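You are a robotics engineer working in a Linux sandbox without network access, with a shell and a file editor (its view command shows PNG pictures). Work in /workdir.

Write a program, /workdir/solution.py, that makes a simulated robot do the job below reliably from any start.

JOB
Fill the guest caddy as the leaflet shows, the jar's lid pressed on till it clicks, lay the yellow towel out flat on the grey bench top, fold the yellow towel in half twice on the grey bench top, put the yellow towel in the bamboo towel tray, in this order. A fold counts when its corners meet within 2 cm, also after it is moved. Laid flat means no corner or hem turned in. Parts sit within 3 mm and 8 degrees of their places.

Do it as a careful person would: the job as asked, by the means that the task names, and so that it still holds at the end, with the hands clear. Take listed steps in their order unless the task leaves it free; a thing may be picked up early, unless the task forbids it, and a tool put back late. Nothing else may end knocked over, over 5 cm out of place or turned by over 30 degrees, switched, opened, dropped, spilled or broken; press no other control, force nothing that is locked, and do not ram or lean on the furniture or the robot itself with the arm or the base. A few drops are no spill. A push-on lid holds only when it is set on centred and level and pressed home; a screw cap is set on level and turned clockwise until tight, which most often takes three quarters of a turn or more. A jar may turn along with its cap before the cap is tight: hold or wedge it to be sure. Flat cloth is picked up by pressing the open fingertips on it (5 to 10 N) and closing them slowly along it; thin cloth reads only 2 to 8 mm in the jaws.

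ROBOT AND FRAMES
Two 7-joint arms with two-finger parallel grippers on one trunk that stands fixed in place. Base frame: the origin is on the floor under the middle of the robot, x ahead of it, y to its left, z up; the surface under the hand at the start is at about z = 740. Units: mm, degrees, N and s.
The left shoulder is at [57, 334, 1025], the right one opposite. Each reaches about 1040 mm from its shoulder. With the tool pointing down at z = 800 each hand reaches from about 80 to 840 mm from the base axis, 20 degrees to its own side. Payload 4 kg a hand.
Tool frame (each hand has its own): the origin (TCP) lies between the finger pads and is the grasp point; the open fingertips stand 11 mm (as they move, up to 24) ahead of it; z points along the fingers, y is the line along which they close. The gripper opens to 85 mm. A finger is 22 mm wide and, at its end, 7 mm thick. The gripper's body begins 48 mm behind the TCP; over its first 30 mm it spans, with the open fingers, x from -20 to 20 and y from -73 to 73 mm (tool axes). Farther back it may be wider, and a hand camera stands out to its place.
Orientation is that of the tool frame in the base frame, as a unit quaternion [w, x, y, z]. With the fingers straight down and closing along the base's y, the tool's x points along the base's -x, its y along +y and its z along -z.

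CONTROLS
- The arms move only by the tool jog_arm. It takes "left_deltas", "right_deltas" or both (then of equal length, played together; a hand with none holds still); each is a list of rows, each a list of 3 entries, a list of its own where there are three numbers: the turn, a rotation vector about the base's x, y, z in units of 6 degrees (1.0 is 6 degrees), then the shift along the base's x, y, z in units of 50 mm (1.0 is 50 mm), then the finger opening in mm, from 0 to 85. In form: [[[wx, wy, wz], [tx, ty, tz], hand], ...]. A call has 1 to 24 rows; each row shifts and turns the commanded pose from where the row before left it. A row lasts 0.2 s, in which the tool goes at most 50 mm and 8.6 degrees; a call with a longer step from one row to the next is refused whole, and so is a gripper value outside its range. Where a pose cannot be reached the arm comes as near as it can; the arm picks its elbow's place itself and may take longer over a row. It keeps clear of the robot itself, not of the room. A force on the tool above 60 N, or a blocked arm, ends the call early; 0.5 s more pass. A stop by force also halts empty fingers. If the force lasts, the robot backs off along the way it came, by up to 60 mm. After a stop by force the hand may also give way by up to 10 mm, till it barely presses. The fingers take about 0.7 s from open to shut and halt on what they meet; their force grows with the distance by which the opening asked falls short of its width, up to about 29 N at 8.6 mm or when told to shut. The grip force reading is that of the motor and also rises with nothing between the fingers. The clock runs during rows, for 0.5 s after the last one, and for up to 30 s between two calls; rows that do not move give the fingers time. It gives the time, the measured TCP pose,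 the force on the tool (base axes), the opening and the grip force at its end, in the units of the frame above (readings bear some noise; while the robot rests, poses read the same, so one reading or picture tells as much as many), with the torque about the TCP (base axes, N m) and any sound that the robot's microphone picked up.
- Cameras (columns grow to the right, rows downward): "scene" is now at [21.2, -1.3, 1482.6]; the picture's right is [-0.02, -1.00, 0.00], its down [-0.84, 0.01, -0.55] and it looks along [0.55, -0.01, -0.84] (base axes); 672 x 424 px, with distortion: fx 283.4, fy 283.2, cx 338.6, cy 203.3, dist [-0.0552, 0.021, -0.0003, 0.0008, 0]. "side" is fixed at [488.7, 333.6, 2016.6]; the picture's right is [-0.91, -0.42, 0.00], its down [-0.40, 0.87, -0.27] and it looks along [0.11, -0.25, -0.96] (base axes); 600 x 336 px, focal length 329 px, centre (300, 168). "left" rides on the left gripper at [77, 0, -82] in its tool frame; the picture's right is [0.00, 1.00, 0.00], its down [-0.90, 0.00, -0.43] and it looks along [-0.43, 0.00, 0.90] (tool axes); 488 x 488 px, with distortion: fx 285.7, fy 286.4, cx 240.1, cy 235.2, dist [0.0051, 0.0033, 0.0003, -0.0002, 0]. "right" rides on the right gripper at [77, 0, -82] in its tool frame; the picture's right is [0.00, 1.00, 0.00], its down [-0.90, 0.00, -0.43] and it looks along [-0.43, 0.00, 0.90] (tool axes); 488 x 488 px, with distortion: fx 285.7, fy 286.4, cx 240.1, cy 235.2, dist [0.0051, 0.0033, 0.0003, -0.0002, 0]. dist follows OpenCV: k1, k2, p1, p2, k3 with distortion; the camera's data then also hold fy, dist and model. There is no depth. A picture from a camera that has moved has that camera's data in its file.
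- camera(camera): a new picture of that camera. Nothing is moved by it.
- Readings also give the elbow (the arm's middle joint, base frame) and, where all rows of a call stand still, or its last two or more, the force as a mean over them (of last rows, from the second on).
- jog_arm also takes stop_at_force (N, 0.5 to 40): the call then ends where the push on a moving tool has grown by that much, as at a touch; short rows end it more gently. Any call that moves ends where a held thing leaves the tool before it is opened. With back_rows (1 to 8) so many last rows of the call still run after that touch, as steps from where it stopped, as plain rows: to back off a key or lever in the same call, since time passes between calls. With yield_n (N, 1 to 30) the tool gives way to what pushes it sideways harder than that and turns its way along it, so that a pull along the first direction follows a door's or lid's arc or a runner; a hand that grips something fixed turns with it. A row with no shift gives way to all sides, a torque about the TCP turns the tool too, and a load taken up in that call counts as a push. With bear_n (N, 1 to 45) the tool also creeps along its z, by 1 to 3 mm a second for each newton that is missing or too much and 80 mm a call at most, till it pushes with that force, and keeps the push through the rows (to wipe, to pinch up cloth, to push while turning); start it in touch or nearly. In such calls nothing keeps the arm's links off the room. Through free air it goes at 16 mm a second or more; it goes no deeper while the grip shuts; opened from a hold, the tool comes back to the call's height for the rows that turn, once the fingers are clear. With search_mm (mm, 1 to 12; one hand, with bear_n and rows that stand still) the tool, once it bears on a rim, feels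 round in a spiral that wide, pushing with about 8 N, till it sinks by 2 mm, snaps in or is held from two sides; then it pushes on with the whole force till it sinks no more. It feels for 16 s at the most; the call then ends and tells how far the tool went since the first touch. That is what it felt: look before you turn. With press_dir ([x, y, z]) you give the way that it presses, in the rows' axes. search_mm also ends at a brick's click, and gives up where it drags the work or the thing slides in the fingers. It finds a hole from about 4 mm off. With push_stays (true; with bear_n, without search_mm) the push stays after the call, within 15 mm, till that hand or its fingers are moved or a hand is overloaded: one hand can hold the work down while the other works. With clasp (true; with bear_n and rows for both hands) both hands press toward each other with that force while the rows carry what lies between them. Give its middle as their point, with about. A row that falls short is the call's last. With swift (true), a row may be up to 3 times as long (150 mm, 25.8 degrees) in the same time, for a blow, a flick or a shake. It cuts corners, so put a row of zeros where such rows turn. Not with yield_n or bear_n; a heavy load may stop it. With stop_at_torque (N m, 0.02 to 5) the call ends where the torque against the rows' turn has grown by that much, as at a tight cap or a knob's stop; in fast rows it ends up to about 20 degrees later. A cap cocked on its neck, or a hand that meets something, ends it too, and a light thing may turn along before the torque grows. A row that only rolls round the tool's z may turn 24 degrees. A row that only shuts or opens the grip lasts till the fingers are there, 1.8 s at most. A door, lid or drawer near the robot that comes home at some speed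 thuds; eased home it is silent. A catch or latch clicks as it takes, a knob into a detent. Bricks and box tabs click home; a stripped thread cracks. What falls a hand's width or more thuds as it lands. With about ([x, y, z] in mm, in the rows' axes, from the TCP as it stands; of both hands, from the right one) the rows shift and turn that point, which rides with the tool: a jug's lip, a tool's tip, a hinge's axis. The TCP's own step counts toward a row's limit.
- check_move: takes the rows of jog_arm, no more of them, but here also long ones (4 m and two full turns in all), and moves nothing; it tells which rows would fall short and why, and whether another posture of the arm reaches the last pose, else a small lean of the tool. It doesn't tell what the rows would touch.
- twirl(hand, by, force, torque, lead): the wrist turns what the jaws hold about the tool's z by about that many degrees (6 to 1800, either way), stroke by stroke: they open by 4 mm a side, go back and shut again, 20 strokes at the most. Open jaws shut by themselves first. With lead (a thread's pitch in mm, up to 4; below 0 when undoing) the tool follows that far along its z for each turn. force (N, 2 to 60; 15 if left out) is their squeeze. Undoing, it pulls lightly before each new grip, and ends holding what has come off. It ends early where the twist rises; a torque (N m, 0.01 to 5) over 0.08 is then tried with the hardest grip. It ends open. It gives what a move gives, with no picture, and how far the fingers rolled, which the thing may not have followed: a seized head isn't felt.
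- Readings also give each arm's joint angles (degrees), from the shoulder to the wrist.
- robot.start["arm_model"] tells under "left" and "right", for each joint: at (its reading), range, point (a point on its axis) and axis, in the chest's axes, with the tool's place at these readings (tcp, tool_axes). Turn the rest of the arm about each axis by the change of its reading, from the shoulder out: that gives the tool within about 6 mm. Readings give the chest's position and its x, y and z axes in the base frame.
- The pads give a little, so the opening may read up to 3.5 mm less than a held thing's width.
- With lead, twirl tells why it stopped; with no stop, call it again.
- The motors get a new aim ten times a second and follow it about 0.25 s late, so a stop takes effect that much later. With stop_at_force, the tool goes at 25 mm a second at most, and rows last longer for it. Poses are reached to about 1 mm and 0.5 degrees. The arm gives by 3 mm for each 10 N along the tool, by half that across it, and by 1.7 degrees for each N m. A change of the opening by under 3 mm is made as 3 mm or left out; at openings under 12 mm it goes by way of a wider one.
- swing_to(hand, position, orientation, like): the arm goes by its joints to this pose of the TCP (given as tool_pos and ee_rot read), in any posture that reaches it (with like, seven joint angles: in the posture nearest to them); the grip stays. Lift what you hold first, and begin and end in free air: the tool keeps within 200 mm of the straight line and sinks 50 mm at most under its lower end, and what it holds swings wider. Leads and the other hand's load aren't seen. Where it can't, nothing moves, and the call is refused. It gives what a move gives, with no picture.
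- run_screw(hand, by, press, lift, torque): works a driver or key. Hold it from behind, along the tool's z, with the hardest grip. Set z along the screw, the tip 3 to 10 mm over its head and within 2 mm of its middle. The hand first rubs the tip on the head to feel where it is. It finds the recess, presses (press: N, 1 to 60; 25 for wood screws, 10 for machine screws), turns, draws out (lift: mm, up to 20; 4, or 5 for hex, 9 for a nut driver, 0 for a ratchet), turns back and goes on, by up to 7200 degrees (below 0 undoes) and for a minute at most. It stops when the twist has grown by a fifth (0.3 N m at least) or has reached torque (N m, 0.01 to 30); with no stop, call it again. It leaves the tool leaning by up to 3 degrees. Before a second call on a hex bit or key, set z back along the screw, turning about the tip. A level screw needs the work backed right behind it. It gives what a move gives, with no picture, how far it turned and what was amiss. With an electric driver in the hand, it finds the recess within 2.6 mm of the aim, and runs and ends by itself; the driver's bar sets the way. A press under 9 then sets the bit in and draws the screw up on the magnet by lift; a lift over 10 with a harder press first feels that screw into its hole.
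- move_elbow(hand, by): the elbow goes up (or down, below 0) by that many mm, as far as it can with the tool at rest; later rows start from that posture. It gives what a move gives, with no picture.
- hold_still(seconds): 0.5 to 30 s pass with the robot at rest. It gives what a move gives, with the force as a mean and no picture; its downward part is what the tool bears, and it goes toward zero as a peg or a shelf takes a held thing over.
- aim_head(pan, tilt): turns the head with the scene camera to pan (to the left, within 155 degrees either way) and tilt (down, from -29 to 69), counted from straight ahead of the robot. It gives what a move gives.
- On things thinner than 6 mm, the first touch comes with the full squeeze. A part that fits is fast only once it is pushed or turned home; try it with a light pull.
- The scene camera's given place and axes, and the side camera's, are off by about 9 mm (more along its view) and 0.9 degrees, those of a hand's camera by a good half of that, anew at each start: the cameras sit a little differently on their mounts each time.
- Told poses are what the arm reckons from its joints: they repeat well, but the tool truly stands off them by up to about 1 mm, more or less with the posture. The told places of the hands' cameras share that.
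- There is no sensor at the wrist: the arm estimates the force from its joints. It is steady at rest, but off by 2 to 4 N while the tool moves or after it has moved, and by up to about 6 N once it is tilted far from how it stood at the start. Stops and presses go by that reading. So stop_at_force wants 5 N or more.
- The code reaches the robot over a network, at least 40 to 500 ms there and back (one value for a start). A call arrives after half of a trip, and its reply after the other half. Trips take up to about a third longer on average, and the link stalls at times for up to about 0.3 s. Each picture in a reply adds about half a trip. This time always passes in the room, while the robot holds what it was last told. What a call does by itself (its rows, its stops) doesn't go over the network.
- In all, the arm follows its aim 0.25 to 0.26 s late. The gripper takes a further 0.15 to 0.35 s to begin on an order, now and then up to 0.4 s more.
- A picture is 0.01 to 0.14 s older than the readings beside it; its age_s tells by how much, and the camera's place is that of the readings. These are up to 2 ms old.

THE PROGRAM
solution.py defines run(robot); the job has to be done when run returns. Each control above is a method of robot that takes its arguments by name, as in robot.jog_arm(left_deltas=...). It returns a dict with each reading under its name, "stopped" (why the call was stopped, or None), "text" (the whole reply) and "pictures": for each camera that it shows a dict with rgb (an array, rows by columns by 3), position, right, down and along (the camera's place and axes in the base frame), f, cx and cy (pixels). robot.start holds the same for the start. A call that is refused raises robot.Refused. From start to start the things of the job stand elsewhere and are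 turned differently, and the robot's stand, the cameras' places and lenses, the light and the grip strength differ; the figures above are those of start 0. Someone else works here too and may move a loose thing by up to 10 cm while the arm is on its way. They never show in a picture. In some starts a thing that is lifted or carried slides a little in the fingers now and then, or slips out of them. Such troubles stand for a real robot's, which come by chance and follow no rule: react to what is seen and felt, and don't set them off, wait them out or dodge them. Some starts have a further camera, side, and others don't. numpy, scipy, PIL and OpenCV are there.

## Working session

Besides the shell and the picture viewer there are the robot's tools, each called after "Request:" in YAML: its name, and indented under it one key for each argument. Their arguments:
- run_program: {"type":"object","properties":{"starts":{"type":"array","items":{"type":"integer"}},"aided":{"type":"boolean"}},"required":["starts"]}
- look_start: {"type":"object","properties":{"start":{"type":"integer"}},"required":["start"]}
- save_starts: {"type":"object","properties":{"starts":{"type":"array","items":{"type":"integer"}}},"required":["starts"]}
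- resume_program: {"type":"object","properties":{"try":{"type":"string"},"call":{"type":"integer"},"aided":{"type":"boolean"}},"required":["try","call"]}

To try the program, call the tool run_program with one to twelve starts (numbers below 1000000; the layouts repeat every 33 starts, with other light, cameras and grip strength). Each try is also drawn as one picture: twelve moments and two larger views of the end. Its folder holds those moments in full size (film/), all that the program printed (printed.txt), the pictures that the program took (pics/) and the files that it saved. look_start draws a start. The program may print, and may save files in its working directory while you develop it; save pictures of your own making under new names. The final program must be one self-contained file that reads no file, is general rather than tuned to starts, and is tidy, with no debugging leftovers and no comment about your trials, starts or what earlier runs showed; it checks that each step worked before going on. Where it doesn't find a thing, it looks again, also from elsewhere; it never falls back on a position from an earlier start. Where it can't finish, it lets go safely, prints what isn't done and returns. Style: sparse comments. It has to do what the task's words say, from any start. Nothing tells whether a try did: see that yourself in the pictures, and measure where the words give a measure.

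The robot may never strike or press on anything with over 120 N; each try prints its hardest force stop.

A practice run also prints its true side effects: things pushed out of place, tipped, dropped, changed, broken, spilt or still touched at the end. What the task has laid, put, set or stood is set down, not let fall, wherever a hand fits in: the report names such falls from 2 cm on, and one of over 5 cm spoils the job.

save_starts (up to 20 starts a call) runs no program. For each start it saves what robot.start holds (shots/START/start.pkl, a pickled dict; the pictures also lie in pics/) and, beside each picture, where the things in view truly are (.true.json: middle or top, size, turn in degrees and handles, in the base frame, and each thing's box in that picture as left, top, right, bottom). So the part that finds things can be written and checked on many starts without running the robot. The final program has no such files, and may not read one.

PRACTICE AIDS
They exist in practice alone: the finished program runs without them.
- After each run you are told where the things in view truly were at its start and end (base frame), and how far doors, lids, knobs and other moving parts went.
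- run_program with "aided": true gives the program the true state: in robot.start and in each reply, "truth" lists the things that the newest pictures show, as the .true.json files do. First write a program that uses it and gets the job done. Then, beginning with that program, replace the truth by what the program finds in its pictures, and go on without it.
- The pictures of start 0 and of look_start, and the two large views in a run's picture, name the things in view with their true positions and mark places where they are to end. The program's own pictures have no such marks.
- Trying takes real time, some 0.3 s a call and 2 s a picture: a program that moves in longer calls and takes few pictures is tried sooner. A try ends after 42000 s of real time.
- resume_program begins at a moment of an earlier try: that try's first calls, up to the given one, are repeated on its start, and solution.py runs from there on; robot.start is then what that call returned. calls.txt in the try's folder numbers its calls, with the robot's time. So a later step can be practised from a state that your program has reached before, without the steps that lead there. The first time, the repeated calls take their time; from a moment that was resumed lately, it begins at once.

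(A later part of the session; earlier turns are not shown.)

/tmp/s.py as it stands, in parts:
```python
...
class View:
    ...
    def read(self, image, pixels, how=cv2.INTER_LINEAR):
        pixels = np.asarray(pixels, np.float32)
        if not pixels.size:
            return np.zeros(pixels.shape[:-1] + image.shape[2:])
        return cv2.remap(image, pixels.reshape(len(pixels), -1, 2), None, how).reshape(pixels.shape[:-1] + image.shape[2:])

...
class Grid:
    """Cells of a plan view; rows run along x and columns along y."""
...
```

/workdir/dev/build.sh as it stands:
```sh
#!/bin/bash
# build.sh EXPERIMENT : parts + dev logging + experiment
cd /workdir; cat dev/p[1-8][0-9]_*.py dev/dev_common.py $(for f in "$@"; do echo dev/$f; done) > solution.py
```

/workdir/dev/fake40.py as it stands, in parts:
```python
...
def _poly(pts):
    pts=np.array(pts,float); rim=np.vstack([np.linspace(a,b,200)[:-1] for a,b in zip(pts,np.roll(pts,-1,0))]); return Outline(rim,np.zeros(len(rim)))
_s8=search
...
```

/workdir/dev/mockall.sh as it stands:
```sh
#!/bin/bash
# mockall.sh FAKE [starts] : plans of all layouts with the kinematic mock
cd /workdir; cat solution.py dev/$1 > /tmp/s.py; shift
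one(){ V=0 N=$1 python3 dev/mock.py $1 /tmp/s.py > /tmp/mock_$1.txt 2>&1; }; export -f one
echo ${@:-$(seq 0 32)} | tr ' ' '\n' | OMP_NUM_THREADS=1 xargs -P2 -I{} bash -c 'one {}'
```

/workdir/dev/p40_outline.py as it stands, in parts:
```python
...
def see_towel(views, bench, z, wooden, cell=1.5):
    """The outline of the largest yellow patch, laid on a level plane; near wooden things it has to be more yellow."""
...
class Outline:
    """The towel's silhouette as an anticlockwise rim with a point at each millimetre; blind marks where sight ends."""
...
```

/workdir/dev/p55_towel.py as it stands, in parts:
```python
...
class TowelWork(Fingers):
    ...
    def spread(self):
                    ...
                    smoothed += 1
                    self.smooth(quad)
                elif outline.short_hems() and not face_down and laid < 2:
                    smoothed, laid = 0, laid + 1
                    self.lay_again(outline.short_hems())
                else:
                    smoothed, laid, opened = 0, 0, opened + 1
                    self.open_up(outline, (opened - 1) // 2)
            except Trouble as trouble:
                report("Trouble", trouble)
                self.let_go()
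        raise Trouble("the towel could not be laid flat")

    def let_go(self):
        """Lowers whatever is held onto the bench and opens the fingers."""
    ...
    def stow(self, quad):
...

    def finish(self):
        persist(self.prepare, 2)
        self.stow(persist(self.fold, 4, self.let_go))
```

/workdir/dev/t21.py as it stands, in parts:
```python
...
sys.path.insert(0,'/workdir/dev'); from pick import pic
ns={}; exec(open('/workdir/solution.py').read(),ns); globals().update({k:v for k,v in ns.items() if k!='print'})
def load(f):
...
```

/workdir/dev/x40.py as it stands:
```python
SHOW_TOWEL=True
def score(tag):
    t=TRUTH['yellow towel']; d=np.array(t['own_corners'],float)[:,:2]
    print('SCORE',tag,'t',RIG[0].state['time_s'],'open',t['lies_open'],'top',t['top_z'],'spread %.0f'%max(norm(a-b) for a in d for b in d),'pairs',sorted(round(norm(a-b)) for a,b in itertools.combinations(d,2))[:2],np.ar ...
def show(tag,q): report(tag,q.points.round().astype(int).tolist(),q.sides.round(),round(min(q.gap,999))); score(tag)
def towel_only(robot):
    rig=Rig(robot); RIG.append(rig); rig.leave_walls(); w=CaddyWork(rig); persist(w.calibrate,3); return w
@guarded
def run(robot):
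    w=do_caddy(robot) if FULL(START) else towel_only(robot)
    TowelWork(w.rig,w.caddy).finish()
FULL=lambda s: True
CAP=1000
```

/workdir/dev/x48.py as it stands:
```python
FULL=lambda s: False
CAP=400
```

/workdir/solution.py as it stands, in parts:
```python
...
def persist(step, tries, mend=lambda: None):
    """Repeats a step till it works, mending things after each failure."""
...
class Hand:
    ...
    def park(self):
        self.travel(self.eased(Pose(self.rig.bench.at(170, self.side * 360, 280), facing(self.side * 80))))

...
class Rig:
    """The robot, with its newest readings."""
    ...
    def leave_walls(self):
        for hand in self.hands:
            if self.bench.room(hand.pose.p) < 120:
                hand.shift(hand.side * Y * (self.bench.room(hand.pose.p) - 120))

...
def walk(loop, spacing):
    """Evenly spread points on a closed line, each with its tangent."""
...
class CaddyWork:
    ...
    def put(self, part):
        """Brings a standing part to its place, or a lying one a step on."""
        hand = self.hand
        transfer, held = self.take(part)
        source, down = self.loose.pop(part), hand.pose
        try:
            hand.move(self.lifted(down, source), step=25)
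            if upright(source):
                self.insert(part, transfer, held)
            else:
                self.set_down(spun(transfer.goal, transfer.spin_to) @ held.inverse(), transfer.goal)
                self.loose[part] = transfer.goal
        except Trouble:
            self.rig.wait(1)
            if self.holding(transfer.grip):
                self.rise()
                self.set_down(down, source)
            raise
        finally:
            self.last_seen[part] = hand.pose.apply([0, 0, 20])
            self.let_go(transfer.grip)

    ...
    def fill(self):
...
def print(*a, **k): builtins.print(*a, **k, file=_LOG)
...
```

```bash
cd /workdir; grep -h '> quad\|Trouble\|> plan\|> tip\|outline area' runs/054_start177/log.txt | cut -c1-200 | sed -n 19,45p; python3 - <<'E'
s=open('/workdir/dev/fake40.py').read()
s=s.replace("return Outline(rim,np.zeros(len(rim)))","return Outline(rim,np.zeros(len(rim)),Grid(0,900,-700,700,3),np.zeros((301,467)))")
s+="\ndef see_towel(*a,**k): return None\n"
open('/workdir/dev/fake40.py','w').write(s)
E
dev/build.sh x8.py x40.py x48.py; dev/mockall.sh fake40.py 3 7 16 17 24 32; grep -H 'LIMIT\|ARMS\|Error\|Trouble' /tmp/mock_{3,7,16,17,24,32}.txt; for n in 3 7 16 17 24 32; do grep '> plan' /tmp/mock_$n.txt | awk '{printf "%s ", $3}'; grep -A3 '> edge' /tmp/mock_$n.txt | sed -n 2p | cut -c1-200; done
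```

```text
  > Trouble the towel was not held by a corner
   outline area 38199 blind 0.15 [ 300. -530.] a113 s33/60 [ 332. -528.] a139 s85/30 [ 397. -474.] a125 s69/84 [ 391. -401.] a128 s32/60 [ 304. -191.] a86 s51/125 [ 192. -329.] a113 s46/137
   outline area 39531 blind 0.00 [ 209. -388.] a127 s140/24 [ 300. -530.] a113 s33/159 [ 332. -528.] a139 s85/29 [ 397. -474.] a125 s69/84 [ 391. -401.] a129 s33/59 [ 304. -191.] a86 s52/125 [ 191. -3
  > quad [[304, -191], [195, -324], [305, -529], [395, -472]] [1, 0, 0, 0] 22 [220.  61. 285.  -1.] [-189. -167.] 44 0.34
  > plan 5.1 [('right', 90, 0, 36, array([ 217.4, -329.3]))]
   outline area 38881 blind 0.21 [ 247. -277.] a89 s40/159 [ 491. -215.] a127 s88/204 [ 449. -137.] a93 s129/89
  > tip (array([ 449.4, -137.1]), 94, 388)
  > plan 2.8 [('left', 90, 0, 36, array([ 441.2, -162. ]))]
  > plan 3.2 [('left', -90, 0, 52.0, array([ 425.9, -160.2]))]
   outline area 61550 blind 0.00 [ 174. -325.] a122 s72/130 [ 211. -393.] a93 s164/75 [ 461. -231.] a94 s34/224 [ 463. -184.] a98 s149/25 [294. -28.] a66 s26/30 [268. -28.] a54 s38/23 [237. -54.] a127
  > plan 0.9 [('right', -90, 0, 52.0, array([ 431.2, -194.1]))]
   outline area 62877 blind 0.00 [ 392. -400.] a90 s304/51 [ 697. -404.] a83 s39/301 [691. -60.] a88 s30/302 [660. -62.] a128 s398/27
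  > quad [[691, -60], [656, -66], [392, -400], [697, -404]] [1, 0, 1, 1] 30 [ 356. -132.   87.  -50.] [119. -21.] 0 0.55
  > Trouble the towel cannot be taken there
   outline area 63132 blind 0.00 [ 394. -400.] a93 s302/45 [ 697. -405.] a87 s40/300 [692. -60.] a86 s35/300 [660. -62.] a127 s95/27
  > quad [[692, -60], [656, -65], [394, -400], [697, -405]] [1, 0, 1, 1] 31 [ 356. -132.   89.  -51.] [120. -21.] 0 0.55
  > Trouble the towel cannot be taken there
   outline area 63044 blind 0.00 [ 395. -400.] a91 s109/51 [ 699. -406.] a82 s42/193 [693. -60.] a87 s34/302 [661. -62.] a127 s110/27
  > quad [[693, -60], [658, -65], [395, -400], [699, -406]] [1, 0, 1, 1] 30 [ 357. -131.   88.  -52.] [122. -21.] 0 0.55
  > plan 2.1 [('right', -90, 0, 36, array([673.5, -82. ]))]
   outline area 51827 blind 0.16 [319. -57.] a92 s124/139
  > tip (array([319. , -56.7]), 92, 438)
  > plan 2.7 [('left', 90, 0, 36, array([320.7, -83.6]))]
  > Trouble stopped in row 3 (left hand): the held thing left the tool; the commanded pose is now the measured one
   outline area 50652 blind 0.00 [ 260. -308.] a120 s36/52 [ 306. -333.] a129 s24/28 [ 384. -329.] a117 s97/40 [ 459. -262.] a112 s172/100 [298.  -5.] a85 s134/148
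  > quad [[298, -5], [274, -43], [264, -308], [454, -266]] [1, 0, 0, 0] 54 [347.  28. 197. -10.] [-167.   56.] 20 0.44
  > plan 1.9 [('right', 90, 0, 36, array([303.7, -35.2]))]
1.8 9.8 0.9 3.1 1.5 2.0 0.9 3.2 1.8 1.5 #130 jog_a t=0.0 w=29  l [ 410.4 -115.3  784.2] j[ -5  92 -84  82  49  56 154] F[0. 0. 0.] o3.5 r [ 531.8 -208.6  793.9] j[ 19  63 -14  61  26  91 -72] F[0. 0. 0.] o3.5  
2.5 2.4 2.0 2.9 1.5 1.9 1.5 2.7 0.4 0.0 #134 jog_a t=0.0 w=23  l [410.3 -65.3 784.2] j[-12  93 -85  87  50  58 154] F[0. 0. 0.] o3.5 r [ 531.7 -158.6  793.9] j[ 35  66  17  54   2  92 -60] F[0. 0. 0.] o3.5  
2.1 0.2 1.9 3.7 1.1 2.6 1.7 5.3 0.0 0.0 #126 jog_a t=0.0 w=29  l [ 460.4 -165.3  784.2] j[  4  94 -89  64  49  64 159] F[0. 0. 0.] o3.5 r [ 581.7 -258.6  793.9] j[ 22  66   8  52  13  91 -56] F[0. 0. 0.] o3.5  
1.0 2.5 1.4 3.4 1.5 3.6 2.1 5.7 0.2 0.7 #145 jog_a t=0.0 w=31  l [ 410.4 -165.3  784.2] j[   3  101 -100   76   66   66  145] F[0. 0. 0.] o3.5 r [ 531.8 -258.6  793.9] j[ 18  60  -6  67  23  85 -66] F[0. 0. 0.] o3.5  
1.7 1.3 0.9 3.4 1.5 3.0 1.8 1.5 0.4 0.2 #132 jog_a t=0.0 w=23  l [410.3 -15.3 784.2] j[-17  86 -77  91  39  54 164] F[0. 0. 0.] o3.5 r [ 531.7 -108.6  793.9] j[ 29  70  -9  44  19 100 -73] F[0. 0. 0.] o3.5  
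3.1 2.2 2.9 2.6 1.5 2.5 1.6 1.1 0.4 1.5 #139 jog_a t=0.0 w=41  l [410.3  34.7 784.2] j[-24  90 -81  94  44  59 163] F[0. 0. 0.] o3.5 r [531.1 -59.  794.2] j[ 34  73  -5  35  15 104 -74] F[0. 0. 0.] o3.5  
```

```bash
cd /workdir; cat > dev/p90_main.py <<'E'


# ---------------------------------------------------------------- the job

def run(robot):
    rig, towel = Rig(robot), None
    undone = "filling the caddy, then laying out, folding and putting away the towel"
    try:
        rig.leave_walls()
        caddy = CaddyWork(rig)
        caddy.fill()
        undone = "laying out, folding and putting away the towel"
        towel = TowelWork(rig, caddy.caddy)
        persist(towel.prepare, 2)
        folded = persist(towel.fold, 4, towel.let_go)
        undone = "putting the towel in the tray"
        towel.stow(folded)
        print("The job is done.")
    except Exception as trouble:
        print(f"Not done: {undone} ({trouble}).")
        with contextlib.suppress(Trouble):
            if towel:
                towel.let_go()
            for hand in rig.hands:
                hand.park()
E
python3 - <<'E'
s=open('/workdir/dev/p55_towel.py').read()
a=s.index("\n    def finish(self):"); open('/workdir/dev/p55_towel.py','w').write(s[:a])
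s=open('/workdir/dev/x40.py').read()
s=s.replace("TowelWork(w.rig,w.caddy).finish()","t=TowelWork(w.rig,w.caddy); persist(t.prepare,2); t.stow(persist(t.fold,4,t.let_go))")
open('/workdir/dev/x40.py','w').write(s)
E
cat > dev/final.py <<'E'
# final.py [OUT]: the parts without their logging lines
import ast,glob,re,sys
src=''.join(open(f).read() for f in sorted(glob.glob('/workdir/dev/p[1-9][0-9]_*.py')))
def junk(n):
    if isinstance(n,ast.Expr) and isinstance(n.value,ast.Call) and getattr(n.value.func,'id','') in ('report','note','score','show'): return True
    if isinstance(n,ast.Assign) and getattr(n.targets[0],'id','')=='note': return True
    return isinstance(n,ast.For) and all(map(junk,n.body))
drop={l for n in ast.walk(ast.parse(src)) if junk(n) for l in range(n.lineno,n.end_lineno+1)}
src='\n'.join(l for i,l in enumerate(src.split('\n'),1) if i not in drop)
src=src.replace('except Trouble as trouble:','except Trouble:')
ast.parse(src); open(sys.argv[1] if len(sys.argv)>1 else '/workdir/solution.py','w').write(src); print(src.count('\n'),'lines')
E
python3 dev/final.py /tmp/final.py; python3 -m pyflakes /tmp/final.py 2>&1 | head; echo "SHORTFALL=45" >> dev/x48.py; cat dev/x48.py; dev/build.sh x8.py x40.py x48.py; dev/mockall.sh fake40.py 0 1; tail -n2 /tmp/mock_0.txt /tmp/mock_1.txt | cut -c1-200
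```

```text
2098 lines
python3.13: No module named pyflakes
FULL=lambda s: False
CAP=400
SHORTFALL=45
==> /tmp/mock_0.txt <==
SCORE tray t 0.0 open 0.25 top 804.0 spread 259 pairs [45, 115] [[625, 11, 743], [557, -100, 752], [550, -215, 747], [670, 14, 776]]
24.531498432159424

==> /tmp/mock_1.txt <==
SCORE tray t 0.0 open 0.26 top 800.0 spread 254 pairs [71, 116] [[634, 0, 743], [542, -96, 749], [490, -200, 747], [690, -43, 762]]
28.749736309051514
```

Request:
run_program:
  starts: [231,232,233,234,243,247,248,255,256,258,261,263]
  aided: true

```text
start 231: the program ran to its end; ended at 328 s after 134 calls; force stops 0; side effects: none; picture: runs/072_start231/film.png
truly, at the start (base frame, mm): walnut guest caddy middle [597.0, 142.0, 753.0], turned -128.0 degrees; green shampoo bottle middle [738.0, 417.0, 786.0], turned -87.0 degrees; yellow conditioner bottle middle [733.0, 507.0, 786.0], turned -87.0 degrees; blue shower gel bottle middle [740.0, 372.0, 786.0], turned -87.0 degrees; pink body milk bottle middle [735.0, 462.0, 786.0], turned -87.0 degrees; cotton pad jar middle [667.0, 501.0, 769.0], turned -173.0 degrees; white tumbler middle [669.0, 388.0, 785.0], turned -87.0 degrees; guest soap dish middle [532.0, 464.0, 754.0], turned -87.0 degrees; lavender soap bar middle [597.0, 475.0, 758.0], turned -87.0 degrees; wooden jar lid middle [599.0, 385.0, 754.0], turned -87.0 degrees; yellow towel middle [638.0, -74.0, 762.0], its own corners [[625.0, 11.0, 743.0], [557.0, -100.0, 752.0], [550.0, -215.0, 747.0], [670.0, 14.0, 776.0]], 25% lying open; grey bench top top [600.0, -10.0, 740.0], turned -90.0 degrees; bamboo towel tray top [630.0, -450.0, 746.0], turned -90.0 degrees; cream toiletries tray middle [632.0, 432.0,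 746.0], turned -87.0 degrees; bamboo towel tray middle [630.0, -450.0, 754.0], turned -90.0 degrees
truly, at the end (base frame, mm): walnut guest caddy middle [597.0, 142.0, 753.0], turned -128.0 degrees; green shampoo bottle middle [738.0, 417.0, 786.0], turned -87.0 degrees; yellow conditioner bottle middle [733.0, 507.0, 786.0], turned -87.0 degrees; blue shower gel bottle middle [740.0, 372.0, 786.0], turned -87.0 degrees; pink body milk bottle middle [735.0, 462.0, 786.0], turned -87.0 degrees; cotton pad jar middle [667.0, 501.0, 769.0], turned -173.0 degrees; white tumbler middle [669.0, 388.0, 785.0], turned -87.0 degrees; guest soap dish middle [532.0, 464.0, 754.0], turned -87.0 degrees; lavender soap bar middle [597.0, 475.0, 758.0], turned -87.0 degrees; wooden jar lid middle [599.0, 385.0, 754.0], turned -87.0 degrees; yellow towel middle [631.0, -444.0, 758.0], its own corners [[543.0, -374.0, 749.0], [538.0, -384.0, 770.0], [543.0, -363.0, 761.0], [544.0, -364.0, 754.0]], 27% lying open; grey bench top top [600.0, -10.0, 740.0], turned -90.0 degrees; bamboo towel tray top [630.0, -450.0, 746.0], turned -90.0 degrees; bamboo towel tray middle [630.0, -450.0, 754.0], turned -90.0 degrees; cream toiletries tray middle [632.0, 432.0, 746.0], turned -87.0 degrees

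start 232: the program ran to its end; ended at 401 s after 153 calls; force stops 0; side effects: towel tray was pushed out of place; picture: runs/072_start232/film.png
truly, at the start (base frame, mm): walnut guest caddy middle [639.0, 139.0, 753.0], turned 8.0 degrees; green shampoo bottle middle [730.0, 423.0, 786.0], turned -87.0 degrees; yellow conditioner bottle middle [725.0, 513.0, 786.0], turned -87.0 degrees; blue shower gel bottle middle [732.0, 378.0, 786.0], turned -87.0 degrees; pink body milk bottle middle [727.0, 468.0, 786.0], turned -87.0 degrees; cotton pad jar middle [656.0, 489.0, 769.0], turned -87.0 degrees; white tumbler middle [661.0, 394.0, 785.0], turned -87.0 degrees; guest soap dish middle [524.0, 470.0, 754.0], turned -87.0 degrees; lavender soap bar middle [589.0, 481.0, 758.0], turned -87.0 degrees; wooden jar lid middle [591.0, 391.0, 754.0], turned -87.0 degrees; yellow towel middle [624.0, -106.0, 762.0], its own corners [[634.0, 0.0, 743.0], [542.0, -96.0, 749.0], [490.0, -200.0, 747.0], [690.0, -43.0, 762.0]], 26% lying open; grey bench top top [600.0, -10.0, 740.0], turned -90.0 degrees; bamboo towel tray top [630.0, -450.0, 746.0], turned -90.0 degrees; cream toiletries tray middle [624.0, 437.0, 746.0], turned -87.0 degrees
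truly, at the end (base frame, mm): walnut guest caddy middle [639.0, 139.0, 753.0], turned 8.0 degrees; green shampoo bottle middle [730.0, 423.0, 786.0], turned -87.0 degrees; yellow conditioner bottle middle [725.0, 513.0, 786.0], turned -87.0 degrees; blue shower gel bottle middle [732.0, 378.0, 786.0], turned -87.0 degrees; pink body milk bottle middle [727.0, 468.0, 786.0], turned -87.0 degrees; cotton pad jar middle [656.0, 489.0, 769.0], turned -87.0 degrees; white tumbler middle [661.0, 394.0, 785.0], turned -87.0 degrees; guest soap dish middle [524.0, 470.0, 754.0], turned -87.0 degrees; lavender soap bar middle [589.0, 481.0, 758.0], turned -87.0 degrees; wooden jar lid middle [591.0, 391.0, 754.0], turned -87.0 degrees; yellow towel middle [605.0, -451.0, 758.0], its own corners [[491.0, -382.0, 749.0], [659.0, -549.0, 778.0], [505.0, -387.0, 761.0], [494.0, -365.0, 760.0]], 31% lying open; grey bench top top [600.0, -10.0, 740.0], turned -90.0 degrees; bamboo towel tray top [576.0, -436.0, 746.0], turned -90.0 degrees; bamboo towel tray middle [576.0, -436.0, 754.0], turned -90.0 degrees; cream toiletries tray middle [624.0, 437.0, 746.0], turned -87.0 degrees
^^^^
  File "solution.py", line 2162, in _logged
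    if r.get('time_s', 0) > CAP: raise RuntimeError('time cap')
                                 ^^^^^^^^^^^^^^^^^^^^^^^^^^^^^^
RuntimeError: time cap

start 233: the program ran to its end; ended at 401 s after 133 calls; force stops 0; side effects: guest towel is still touched; picture: runs/072_start233/film.png
truly, at the start (base frame, mm): walnut guest caddy middle [603.0, 138.0, 753.0], turned -1.0 degrees; green shampoo bottle middle [726.0, 401.0, 786.0], turned -94.0 degrees; yellow conditioner bottle middle [732.0, 491.0, 786.0], turned -94.0 degrees; blue shower gel bottle middle [723.0, 357.0, 786.0], turned -94.0 degrees; pink body milk bottle middle [729.0, 446.0, 786.0], turned -94.0 degrees; cotton pad jar middle [661.0, 476.0, 769.0], turned -94.0 degrees; white tumbler middle [655.0, 381.0, 785.0], turned -94.0 degrees; guest soap dish middle [528.0, 473.0, 754.0], turned -94.0 degrees; lavender soap bar middle [594.0, 475.0, 758.0], turned -94.0 degrees; wooden jar lid middle [585.0, 386.0, 754.0], turned -94.0 degrees; yellow towel middle [726.0, -122.0, 761.0], its own corners [[673.0, -24.0, 748.0], [654.0, -162.0, 756.0], [656.0, -275.0, 746.0], [750.0, -48.0, 758.0]], 26% lying open; grey bench top top [600.0, -10.0, 740.0], turned -90.0 degrees; bamboo towel tray top [630.0, -450.0, 746.0], turned -90.0 degrees; cream toiletries tray middle [623.0, 428.0, 746.0], turned -94.0 degrees; guest caddy leaflet middle [888.0, 202.0, 873.0], turned -90.0 degrees
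truly, at the end (base frame, mm): walnut guest caddy middle [603.0, 138.0, 753.0], turned -1.0 degrees; green shampoo bottle middle [726.0, 401.0, 786.0], turned -94.0 degrees; yellow conditioner bottle middle [732.0, 491.0, 786.0], turned -94.0 degrees; blue shower gel bottle middle [723.0, 357.0, 786.0], turned -94.0 degrees; pink body milk bottle middle [729.0, 446.0, 786.0], turned -94.0 degrees; cotton pad jar middle [661.0, 476.0, 769.0], turned -94.0 degrees; white tumbler middle [655.0, 381.0, 785.0], turned -94.0 degrees; guest soap dish middle [528.0, 473.0, 754.0], turned -94.0 degrees; lavender soap bar middle [594.0, 475.0, 758.0], turned -94.0 degrees; wooden jar lid middle [585.0, 386.0, 754.0], turned -94.0 degrees; yellow towel middle [422.0, -180.0, 749.0], its own corners [[425.0, -22.0, 743.0], [305.0, -217.0, 746.0], [289.0, -206.0, 764.0], [423.0, -4.0, 743.0]], 44% lying open; grey bench top top [600.0, -10.0, 740.0], turned -90.0 degrees; bamboo towel tray top [630.0, -450.0, 746.0], turned -90.0 degrees; bamboo towel tray middle [630.0, -450.0, 754.0], turned -90.0 degrees
^^^^
  File "solution.py", line 2162, in _logged
    if r.get('time_s', 0) > CAP: raise RuntimeError('time cap')
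                                 ^^^^^^^^^^^^^^^^^^^^^^^^^^^^^^
RuntimeError: time cap

start 234: the program ran to its end; ended at 401 s after 137 calls; force stops 0; side effects: none; picture: runs/072_start234/film.png
truly, at the start (base frame, mm): walnut guest caddy middle [503.0, 121.0, 753.0], turned -66.0 degrees; green shampoo bottle middle [734.0, 358.0, 786.0], turned -88.0 degrees; yellow conditioner bottle middle [731.0, 448.0, 786.0], turned -88.0 degrees; blue shower gel bottle middle [735.0, 313.0, 786.0], turned -88.0 degrees; pink body milk bottle middle [732.0, 403.0, 786.0], turned -88.0 degrees; cotton pad jar middle [673.0, 402.0, 769.0], turned -17.0 degrees; white tumbler middle [665.0, 331.0, 785.0], turned -88.0 degrees; guest soap dish middle [529.0, 410.0, 754.0], turned -88.0 degrees; lavender soap bar middle [595.0, 419.0, 758.0], turned -88.0 degrees; wooden jar lid middle [595.0, 329.0, 754.0], turned -88.0 degrees; yellow towel middle [712.0, -177.0, 762.0], its own corners [[684.0, -70.0, 744.0], [633.0, -192.0, 748.0], [611.0, -315.0, 744.0], [739.0, -98.0, 785.0]], 26% lying open; grey bench top top [600.0, -60.0, 740.0], turned -90.0 degrees; bamboo towel tray top [630.0, -500.0, 746.0], turned -90.0 degrees; cream toiletries tray middle [628.0, 375.0, 746.0], turned -88.0 degrees
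truly, at the end (base frame, mm): walnut guest caddy middle [503.0, 121.0, 753.0], turned -66.0 degrees; green shampoo bottle middle [734.0, 358.0, 786.0], turned -88.0 degrees; yellow conditioner bottle middle [731.0, 448.0, 786.0], turned -88.0 degrees; blue shower gel bottle middle [735.0, 313.0, 786.0], turned -88.0 degrees; pink body milk bottle middle [732.0, 403.0, 786.0], turned -88.0 degrees; cotton pad jar middle [673.0, 402.0, 769.0], turned -17.0 degrees; white tumbler middle [665.0, 331.0, 785.0], turned -88.0 degrees; guest soap dish middle [529.0, 410.0, 754.0], turned -88.0 degrees; lavender soap bar middle [595.0, 419.0, 758.0], turned -88.0 degrees; wooden jar lid middle [595.0, 329.0, 754.0], turned -88.0 degrees; yellow towel middle [438.0, -194.0, 743.0], its own corners [[635.0, -45.0, 744.0], [638.0, -339.0, 743.0], [240.0, -345.0, 743.0], [240.0, -48.0, 750.0]], 100% lying open; grey bench top top [600.0, -60.0, 740.0], turned -90.0 degrees; bamboo towel tray top [630.0, -500.0, 746.0], turned -90.0 degrees; bamboo towel tray middle [630.0, -500.0, 754.0], turned -90.0 degrees
^^^^
  File "solution.py", line 2162, in _logged
    if r.get('time_s', 0) > CAP: raise RuntimeError('time cap')
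                                 ^^^^^^^^^^^^^^^^^^^^^^^^^^^^^^
RuntimeError: time cap

start 243: the program ran to its end; ended at 403 s after 134 calls; force stops 0; side effects: guest towel is still touched; picture: runs/072_start243/film.png
truly, at the start (base frame, mm): walnut guest caddy middle [607.0, 97.0, 753.0], turned -125.0 degrees; green shampoo bottle middle [727.0, 360.0, 786.0], turned -88.0 degrees; yellow conditioner bottle middle [724.0, 450.0, 786.0], turned -88.0 degrees; blue shower gel bottle middle [729.0, 315.0, 786.0], turned -88.0 degrees; pink body milk bottle middle [725.0, 405.0, 786.0], turned -88.0 degrees; cotton pad jar middle [654.0, 427.0, 769.0], turned -88.0 degrees; white tumbler middle [658.0, 332.0, 785.0], turned -88.0 degrees; guest soap dish middle [522.0, 410.0, 754.0], turned -88.0 degrees; lavender soap bar middle [588.0, 420.0, 758.0], turned -88.0 degrees; wooden jar lid middle [588.0, 330.0, 754.0], turned -88.0 degrees; yellow towel middle [692.0, -171.0, 763.0], its own corners [[646.0, -72.0, 744.0], [621.0, -200.0, 746.0], [619.0, -315.0, 746.0], [708.0, -84.0, 789.0]], 25% lying open; grey bench top top [600.0, -60.0, 740.0], turned -90.0 degrees; bamboo towel tray top [630.0, -500.0, 746.0], turned -90.0 degrees; cream toiletries tray middle [621.0, 376.0, 746.0], turned -88.0 degrees
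truly, at the end (base frame, mm): walnut guest caddy middle [607.0, 97.0, 753.0], turned -125.0 degrees; green shampoo bottle middle [727.0, 360.0, 786.0], turned -88.0 degrees; yellow conditioner bottle middle [724.0, 450.0, 786.0], turned -88.0 degrees; blue shower gel bottle middle [729.0, 315.0, 786.0], turned -88.0 degrees; pink body milk bottle middle [725.0, 405.0, 786.0], turned -88.0 degrees; cotton pad jar middle [654.0, 427.0, 769.0], turned -88.0 degrees; white tumbler middle [658.0, 332.0, 785.0], turned -88.0 degrees; guest soap dish middle [522.0, 410.0, 754.0], turned -88.0 degrees; lavender soap bar middle [588.0, 420.0, 758.0], turned -88.0 degrees; wooden jar lid middle [588.0, 330.0, 754.0], turned -88.0 degrees; yellow towel middle [413.0, -242.0, 747.0], its own corners [[423.0, -72.0, 743.0], [250.0, -315.0, 743.0], [258.0, -314.0, 749.0], [420.0, -65.0, 748.0]], 51% lying open; grey bench top top [600.0, -60.0, 740.0], turned -90.0 degrees; bamboo towel tray top [630.0, -500.0, 746.0], turned -90.0 degrees; bamboo towel tray middle [630.0, -500.0, 754.0], turned -90.0 degrees; guest caddy leaflet middle [888.0, 132.0, 873.0], turned -93.0 degrees
^^^^
  File "solution.py", line 2162, in _logged
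    if r.get('time_s', 0) > CAP: raise RuntimeError('time cap')
                                 ^^^^^^^^^^^^^^^^^^^^^^^^^^^^^^
RuntimeError: time cap

start 247: the program ran to its end; ended at 405 s after 127 calls; force stops 0; side effects: guest towel is still touched; picture: runs/072_start247/film.png
truly, at the start (base frame, mm): walnut guest caddy middle [661.0, 36.0, 753.0], turned -7.0 degrees; green shampoo bottle middle [775.0, 300.0, 786.0], turned -90.0 degrees; yellow conditioner bottle middle [775.0, 390.0, 786.0], turned -90.0 degrees; blue shower gel bottle middle [775.0, 255.0, 786.0], turned -90.0 degrees; pink body milk bottle middle [775.0, 345.0, 786.0], turned -90.0 degrees; cotton pad jar middle [705.0, 370.0, 769.0], turned -90.0 degrees; white tumbler middle [705.0, 275.0, 785.0], turned -90.0 degrees; guest soap dish middle [572.0, 358.0, 754.0], turned -90.0 degrees; lavender soap bar middle [638.0, 365.0, 758.0], turned -90.0 degrees; wooden jar lid middle [635.0, 275.0, 754.0], turned -90.0 degrees; yellow towel middle [690.0, -209.0, 761.0], its own corners [[676.0, -97.0, 746.0], [591.0, -193.0, 759.0], [571.0, -324.0, 746.0], [766.0, -149.0, 763.0]], 26% lying open; grey bench top top [650.0, -110.0, 740.0], turned -90.0 degrees; bamboo towel tray top [680.0, -550.0, 746.0], turned -90.0 degrees; cream toiletries tray middle [670.0, 320.0, 746.0], turned -90.0 degrees
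truly, at the end (base frame, mm): walnut guest caddy middle [661.0, 36.0, 753.0], turned -7.0 degrees; green shampoo bottle middle [775.0, 300.0, 786.0], turned -90.0 degrees; yellow conditioner bottle middle [775.0, 390.0, 786.0], turned -90.0 degrees; blue shower gel bottle middle [775.0, 255.0, 786.0], turned -90.0 degrees; pink body milk bottle middle [775.0, 345.0, 786.0], turned -90.0 degrees; cotton pad jar middle [705.0, 370.0, 769.0], turned -90.0 degrees; white tumbler middle [705.0, 275.0, 785.0], turned -90.0 degrees; guest soap dish middle [572.0, 358.0, 754.0], turned -90.0 degrees; lavender soap bar middle [638.0, 365.0, 758.0], turned -90.0 degrees; wooden jar lid middle [635.0, 275.0, 754.0], turned -90.0 degrees; yellow towel middle [499.0, -258.0, 743.0], its own corners [[676.0, -119.0, 744.0], [676.0, -418.0, 743.0], [322.0, -396.0, 746.0], [321.0, -98.0, 743.0]], 91% lying open; grey bench top top [650.0, -110.0, 740.0], turned -90.0 degrees; bamboo towel tray top [680.0, -550.0, 746.0], turned -90.0 degrees; bamboo towel tray middle [680.0, -550.0, 754.0], turned -90.0 degrees
^^^^
  File "solution.py", line 2162, in _logged
    if r.get('time_s', 0) > CAP: raise RuntimeError('time cap')
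                                 ^^^^^^^^^^^^^^^^^^^^^^^^^^^^^^
RuntimeError: time cap

start 248: the program ran to its end; ended at 409 s after 135 calls; force stops 0; side effects: none; picture: runs/072_start248/film.png
truly, at the start (base frame, mm): walnut guest caddy middle [551.0, 49.0, 753.0], turned 47.0 degrees; green shampoo bottle middle [725.0, 300.0, 786.0], turned -90.0 degrees; yellow conditioner bottle middle [725.0, 390.0, 786.0], turned -90.0 degrees; blue shower gel bottle middle [725.0, 255.0, 786.0], turned -90.0 degrees; pink body milk bottle middle [725.0, 345.0, 786.0], turned -90.0 degrees; cotton pad jar middle [653.0, 348.0, 769.0], turned 110.0 degrees; white tumbler middle [655.0, 275.0, 785.0], turned -90.0 degrees; guest soap dish middle [522.0, 358.0, 754.0], turned -90.0 degrees; lavender soap bar middle [588.0, 365.0, 758.0], turned -90.0 degrees; wooden jar lid middle [585.0, 275.0, 754.0], turned -90.0 degrees; yellow towel middle [618.0, -215.0, 763.0], its own corners [[589.0, -106.0, 745.0], [543.0, -225.0, 748.0], [525.0, -352.0, 748.0], [639.0, -129.0, 785.0]], 25% lying open; grey bench top top [600.0, -110.0, 740.0], turned -90.0 degrees; bamboo towel tray top [630.0, -550.0, 746.0], turned -90.0 degrees; cream toiletries tray middle [620.0, 320.0, 746.0], turned -90.0 degrees
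truly, at the end (base frame, mm): walnut guest caddy middle [551.0, 49.0, 753.0], turned 47.0 degrees; green shampoo bottle middle [725.0, 300.0, 786.0], turned -90.0 degrees; yellow conditioner bottle middle [725.0, 390.0, 786.0], turned -90.0 degrees; blue shower gel bottle middle [725.0, 255.0, 786.0], turned -90.0 degrees; pink body milk bottle middle [725.0, 345.0, 786.0], turned -90.0 degrees; cotton pad jar middle [653.0, 348.0, 769.0], turned 110.0 degrees; white tumbler middle [655.0, 275.0, 785.0], turned -90.0 degrees; guest soap dish middle [522.0, 358.0, 754.0], turned -90.0 degrees; lavender soap bar middle [588.0, 365.0, 758.0], turned -90.0 degrees; wooden jar lid middle [585.0, 275.0, 754.0], turned -90.0 degrees; yellow towel middle [561.0, -244.0, 743.0], its own corners [[768.0, -120.0, 743.0], [743.0, -410.0, 743.0], [348.0, -368.0, 746.0], [386.0, -75.0, 743.0]], 100% lying open; grey bench top top [600.0, -110.0, 740.0], turned -90.0 degrees; bamboo towel tray top [630.0, -550.0, 746.0], turned -90.0 degrees; cream toiletries tray middle [620.0, 320.0, 746.0], turned -90.0 degrees; bamboo towel tray middle [630.0, -550.0, 754.0], turned -90.0 degrees
^^^^
  File "solution.py", line 2162, in _logged
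    if r.get('time_s', 0) > CAP: raise RuntimeError('time cap')
                                 ^^^^^^^^^^^^^^^^^^^^^^^^^^^^^^
RuntimeError: time cap

start 255: the program ran to its end; ended at 374 s after 136 calls; force stops 0; side effects: none; picture: runs/072_start255/film.png
truly, at the start (base frame, mm): walnut guest caddy middle [612.0, 196.0, 753.0], turned 156.0 degrees; green shampoo bottle middle [722.0, 460.0, 786.0], turned -94.0 degrees; yellow conditioner bottle middle [729.0, 549.0, 786.0], turned -94.0 degrees; blue shower gel bottle middle [719.0, 415.0, 786.0], turned -94.0 degrees; pink body milk bottle middle [725.0, 504.0, 786.0], turned -94.0 degrees; cotton pad jar middle [657.0, 534.0, 769.0], turned -94.0 degrees; white tumbler middle [651.0, 439.0, 785.0], turned -94.0 degrees; guest soap dish middle [524.0, 531.0, 754.0], turned -94.0 degrees; lavender soap bar middle [590.0, 534.0, 758.0], turned -94.0 degrees; wooden jar lid middle [581.0, 444.0, 754.0], turned -94.0 degrees; yellow towel middle [595.0, -55.0, 762.0], its own corners [[536.0, 37.0, 745.0], [525.0, -99.0, 756.0], [544.0, -215.0, 744.0], [601.0, 28.0, 771.0]], 26% lying open; grey bench top top [600.0, 40.0, 740.0], turned -90.0 degrees; bamboo towel tray top [630.0, -400.0, 746.0], turned -90.0 degrees; cream toiletries tray middle [619.0, 487.0, 746.0], turned -94.0 degrees
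truly, at the end (base frame, mm): walnut guest caddy middle [612.0, 196.0, 753.0], turned 156.0 degrees; green shampoo bottle middle [722.0, 460.0, 786.0], turned -94.0 degrees; yellow conditioner bottle middle [729.0, 549.0, 786.0], turned -94.0 degrees; blue shower gel bottle middle [719.0, 415.0, 786.0], turned -94.0 degrees; pink body milk bottle middle [725.0, 504.0, 786.0], turned -94.0 degrees; cotton pad jar middle [657.0, 534.0, 769.0], turned -94.0 degrees; white tumbler middle [651.0, 439.0, 785.0], turned -94.0 degrees; guest soap dish middle [524.0, 531.0, 754.0], turned -94.0 degrees; lavender soap bar middle [590.0, 534.0, 758.0], turned -94.0 degrees; wooden jar lid middle [581.0, 444.0, 754.0], turned -94.0 degrees; yellow towel middle [646.0, -399.0, 757.0], its own corners [[561.0, -325.0, 749.0], [548.0, -338.0, 764.0], [558.0, -317.0, 761.0], [558.0, -316.0, 756.0]], 27% lying open; grey bench top top [600.0, 40.0, 740.0], turned -90.0 degrees; bamboo towel tray top [630.0, -400.0, 746.0], turned -90.0 degrees; bamboo towel tray middle [630.0, -400.0, 754.0], turned -90.0 degrees; cream toiletries tray middle [619.0, 487.0, 746.0], turned -94.0 degrees

start 256: the program ran to its end; ended at 358 s after 134 calls; force stops 0; side effects: none; picture: runs/072_start256/film.png
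truly, at the start (base frame, mm): walnut guest caddy middle [599.0, 209.0, 753.0], turned -174.0 degrees; green shampoo bottle middle [731.0, 456.0, 786.0], turned -96.0 degrees; yellow conditioner bottle middle [740.0, 545.0, 786.0], turned -96.0 degrees; blue shower gel bottle middle [727.0, 411.0, 786.0], turned -96.0 degrees; pink body milk bottle middle [736.0, 501.0, 786.0], turned -96.0 degrees; cotton pad jar middle [668.0, 532.0, 769.0], turned -96.0 degrees; white tumbler middle [659.0, 438.0, 785.0], turned -96.0 degrees; guest soap dish middle [535.0, 533.0, 754.0], turned -96.0 degrees; lavender soap bar middle [601.0, 534.0, 758.0], turned -96.0 degrees; wooden jar lid middle [590.0, 444.0, 754.0], turned -96.0 degrees; yellow towel middle [625.0, -55.0, 762.0], its own corners [[639.0, 47.0, 743.0], [532.0, -24.0, 768.0], [486.0, -137.0, 744.0], [702.0, -7.0, 753.0]], 26% lying open; grey bench top top [600.0, 40.0, 740.0], turned -90.0 degrees; bamboo towel tray top [630.0, -400.0, 746.0], turned -90.0 degrees; cream toiletries tray middle [629.0, 486.0, 746.0], turned -96.0 degrees
truly, at the end (base frame, mm): walnut guest caddy middle [599.0, 209.0, 753.0], turned -174.0 degrees; green shampoo bottle middle [731.0, 456.0, 786.0], turned -96.0 degrees; yellow conditioner bottle middle [740.0, 545.0, 786.0], turned -96.0 degrees; blue shower gel bottle middle [727.0, 411.0, 786.0], turned -96.0 degrees; pink body milk bottle middle [736.0, 501.0, 786.0], turned -96.0 degrees; cotton pad jar middle [668.0, 532.0, 769.0], turned -96.0 degrees; white tumbler middle [659.0, 438.0, 785.0], turned -96.0 degrees; guest soap dish middle [535.0, 533.0, 754.0], turned -96.0 degrees; lavender soap bar middle [601.0, 534.0, 758.0], turned -96.0 degrees; wooden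 jar lid middle [590.0, 444.0, 754.0], turned -96.0 degrees; yellow towel middle [649.0, -408.0, 759.0], its own corners [[550.0, -346.0, 749.0], [561.0, -354.0, 771.0], [549.0, -348.0, 766.0], [549.0, -334.0, 755.0]], 27% lying open; grey bench top top [600.0, 40.0, 740.0], turned -90.0 degrees; bamboo towel tray top [630.0, -400.0, 746.0], turned -90.0 degrees; bamboo towel tray middle [630.0, -400.0, 754.0], turned -90.0 degrees; cream toiletries tray middle [629.0, 486.0, 746.0], turned -96.0 degrees

start 258: the program ran to its end; ended at 348 s after 138 calls; force stops 0; side effects: none; picture: runs/072_start258/film.png
truly, at the start (base frame, mm): walnut guest caddy middle [651.0, 117.0, 753.0], turned -7.0 degrees; green shampoo bottle middle [734.0, 369.0, 786.0], turned -86.0 degrees; yellow conditioner bottle middle [729.0, 459.0, 786.0], turned -86.0 degrees; blue shower gel bottle middle [737.0, 324.0, 786.0], turned -86.0 degrees; pink body milk bottle middle [732.0, 414.0, 786.0], turned -86.0 degrees; cotton pad jar middle [660.0, 434.0, 769.0], turned -86.0 degrees; white tumbler middle [666.0, 339.0, 785.0], turned -86.0 degrees; guest soap dish middle [528.0, 414.0, 754.0], turned -86.0 degrees; lavender soap bar middle [594.0, 425.0, 758.0], turned -86.0 degrees; wooden jar lid middle [596.0, 335.0, 754.0], turned -86.0 degrees; yellow towel middle [631.0, -152.0, 763.0], its own corners [[605.0, -42.0, 744.0], [553.0, -164.0, 752.0], [526.0, -274.0, 747.0], [659.0, -61.0, 781.0]], 26% lying open; grey bench top top [600.0, -60.0, 740.0], turned -90.0 degrees; bamboo towel tray top [630.0, -500.0, 746.0], turned -90.0 degrees; cream toiletries tray middle [628.0, 382.0, 746.0], turned -86.0 degrees; bamboo towel tray middle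 [630.0, -500.0, 754.0], turned -90.0 degrees
truly, at the end (base frame, mm): walnut guest caddy middle [651.0, 117.0, 753.0], turned -7.0 degrees; green shampoo bottle middle [734.0, 369.0, 786.0], turned -86.0 degrees; yellow conditioner bottle middle [729.0, 459.0, 786.0], turned -86.0 degrees; blue shower gel bottle middle [737.0, 324.0, 786.0], turned -86.0 degrees; pink body milk bottle middle [732.0, 414.0, 786.0], turned -86.0 degrees; cotton pad jar middle [660.0, 434.0, 769.0], turned -86.0 degrees; white tumbler middle [666.0, 339.0, 785.0], turned -86.0 degrees; guest soap dish middle [528.0, 414.0, 754.0], turned -86.0 degrees; lavender soap bar middle [594.0, 425.0, 758.0], turned -86.0 degrees; wooden jar lid middle [596.0, 335.0, 754.0], turned -86.0 degrees; yellow towel middle [649.0, -498.0, 758.0], its own corners [[565.0, -428.0, 749.0], [542.0, -447.0, 769.0], [555.0, -424.0, 763.0], [560.0, -423.0, 758.0]], 28% lying open; grey bench top top [600.0, -60.0, 740.0], turned -90.0 degrees; bamboo towel tray top [630.0, -500.0, 746.0], turned -90.0 degrees; bamboo towel tray middle [630.0, -500.0, 754.0], turned -90.0 degrees; cream toiletries tray middle [628.0, 382.0, 746.0], turned -86.0 degrees

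start 261: the program ran to its end; ended at 400 s after 142 calls; force stops 0; side effects: guest towel is still touched; picture: runs/072_start261/film.png
truly, at the start (base frame, mm): walnut guest caddy middle [524.0, 247.0, 753.0], turned -49.0 degrees; green shampoo bottle middle [725.0, 500.0, 786.0], turned -90.0 degrees; yellow conditioner bottle middle [725.0, 590.0, 786.0], turned -90.0 degrees; blue shower gel bottle middle [725.0, 455.0, 786.0], turned -90.0 degrees; pink body milk bottle middle [725.0, 545.0, 786.0], turned -90.0 degrees; cotton pad jar middle [658.0, 582.0, 769.0], turned -144.0 degrees; white tumbler middle [655.0, 475.0, 785.0], turned -90.0 degrees; guest soap dish middle [522.0, 558.0, 754.0], turned -90.0 degrees; lavender soap bar middle [588.0, 565.0, 758.0], turned -90.0 degrees; wooden jar lid middle [585.0, 475.0, 754.0], turned -90.0 degrees; yellow towel middle [623.0, -9.0, 761.0], its own corners [[597.0, 97.0, 745.0], [530.0, -27.0, 782.0], [521.0, -131.0, 745.0], [658.0, 84.0, 759.0]], 26% lying open; grey bench top top [600.0, 90.0, 740.0], turned -90.0 degrees; bamboo towel tray top [630.0, -350.0, 746.0], turned -90.0 degrees; cream toiletries tray middle [620.0, 520.0, 746.0], turned -90.0 degrees
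truly, at the end (base frame, mm): walnut guest caddy middle [524.0, 247.0, 753.0], turned -49.0 degrees; green shampoo bottle middle [725.0, 500.0, 786.0], turned -90.0 degrees; yellow conditioner bottle middle [725.0, 590.0, 786.0], turned -90.0 degrees; blue shower gel bottle middle [725.0, 455.0, 786.0], turned -90.0 degrees; pink body milk bottle middle [725.0, 545.0, 786.0], turned -90.0 degrees; cotton pad jar middle [658.0, 582.0, 769.0], turned -144.0 degrees; white tumbler middle [655.0, 475.0, 785.0], turned -90.0 degrees; guest soap dish middle [522.0, 558.0, 754.0], turned -90.0 degrees; lavender soap bar middle [588.0, 565.0, 758.0], turned -90.0 degrees; wooden jar lid middle [585.0, 475.0, 754.0], turned -90.0 degrees; yellow towel middle [618.0, -64.0, 749.0], its own corners [[561.0, 79.0, 743.0], [559.0, -215.0, 743.0], [541.0, -205.0, 754.0], [547.0, 89.0, 756.0]], 42% lying open; grey bench top top [600.0, 90.0, 740.0], turned -90.0 degrees; bamboo towel tray top [630.0, -350.0, 746.0], turned -90.0 degrees; bamboo towel tray middle [630.0, -350.0, 754.0], turned -90.0 degrees; guest caddy leaflet middle [885.0, 322.0, 873.0], turned -87.0 degrees
^^^^
  File "solution.py", line 2162, in _logged
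    if r.get('time_s', 0) > CAP: raise RuntimeError('time cap')
                                 ^^^^^^^^^^^^^^^^^^^^^^^^^^^^^^
RuntimeError: time cap

start 263: the program ran to its end; ended at 395 s after 143 calls; force stops 0; side effects: none; picture: runs/072_start263/film.png
truly, at the start (base frame, mm): walnut guest caddy middle [568.0, 220.0, 753.0], turned 15.0 degrees; green shampoo bottle middle [722.0, 507.0, 786.0], turned -92.0 degrees; yellow conditioner bottle middle [725.0, 597.0, 786.0], turned -92.0 degrees; blue shower gel bottle middle [721.0, 462.0, 786.0], turned -92.0 degrees; pink body milk bottle middle [724.0, 552.0, 786.0], turned -92.0 degrees; cotton pad jar middle [654.0, 579.0, 769.0], turned -92.0 degrees; white tumbler middle [652.0, 484.0, 785.0], turned -92.0 degrees; guest soap dish middle [521.0, 571.0, 754.0], turned -92.0 degrees; lavender soap bar middle [587.0, 576.0, 758.0], turned -92.0 degrees; wooden jar lid middle [582.0, 486.0, 754.0], turned -92.0 degrees; yellow towel middle [644.0, 2.0, 763.0], its own corners [[642.0, 108.0, 743.0], [565.0, 6.0, 752.0], [513.0, -101.0, 745.0], [714.0, 50.0, 767.0]], 25% lying open; grey bench top top [600.0, 90.0, 740.0], turned -90.0 degrees; bamboo towel tray top [630.0, -350.0, 746.0], turned -90.0 degrees; bamboo towel tray middle [630.0, -350.0, 754.0], turned -90.0 degrees; cream toiletries tray middle [618.0, 530.0, 746.0], turned -92.0 degrees
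truly, at the end (base frame, mm): walnut guest caddy middle [568.0, 220.0, 753.0], turned 15.0 degrees; green shampoo bottle middle [722.0, 507.0, 786.0], turned -92.0 degrees; yellow conditioner bottle middle [725.0, 597.0, 786.0], turned -92.0 degrees; blue shower gel bottle middle [721.0, 462.0, 786.0], turned -92.0 degrees; pink body milk bottle middle [724.0, 552.0, 786.0], turned -92.0 degrees; cotton pad jar middle [654.0, 579.0, 769.0], turned -92.0 degrees; white tumbler middle [652.0, 484.0, 785.0], turned -92.0 degrees; guest soap dish middle [521.0, 571.0, 754.0], turned -92.0 degrees; lavender soap bar middle [587.0, 576.0, 758.0], turned -92.0 degrees; wooden jar lid middle [582.0, 486.0, 754.0], turned -92.0 degrees; yellow towel middle [647.0, -349.0, 758.0], its own corners [[562.0, -284.0, 749.0], [538.0, -297.0, 764.0], [547.0, -280.0, 759.0], [556.0, -272.0, 753.0]], 28% lying open; grey bench top top [600.0, 90.0, 740.0], turned -90.0 degrees; bamboo towel tray top [630.0, -350.0, 746.0], turned -90.0 degrees; bamboo towel tray middle [630.0, -350.0, 754.0], turned -90.0 degrees; cream toiletries tray middle [618.0, 530.0, 746.0], turned -92.0 degrees
```

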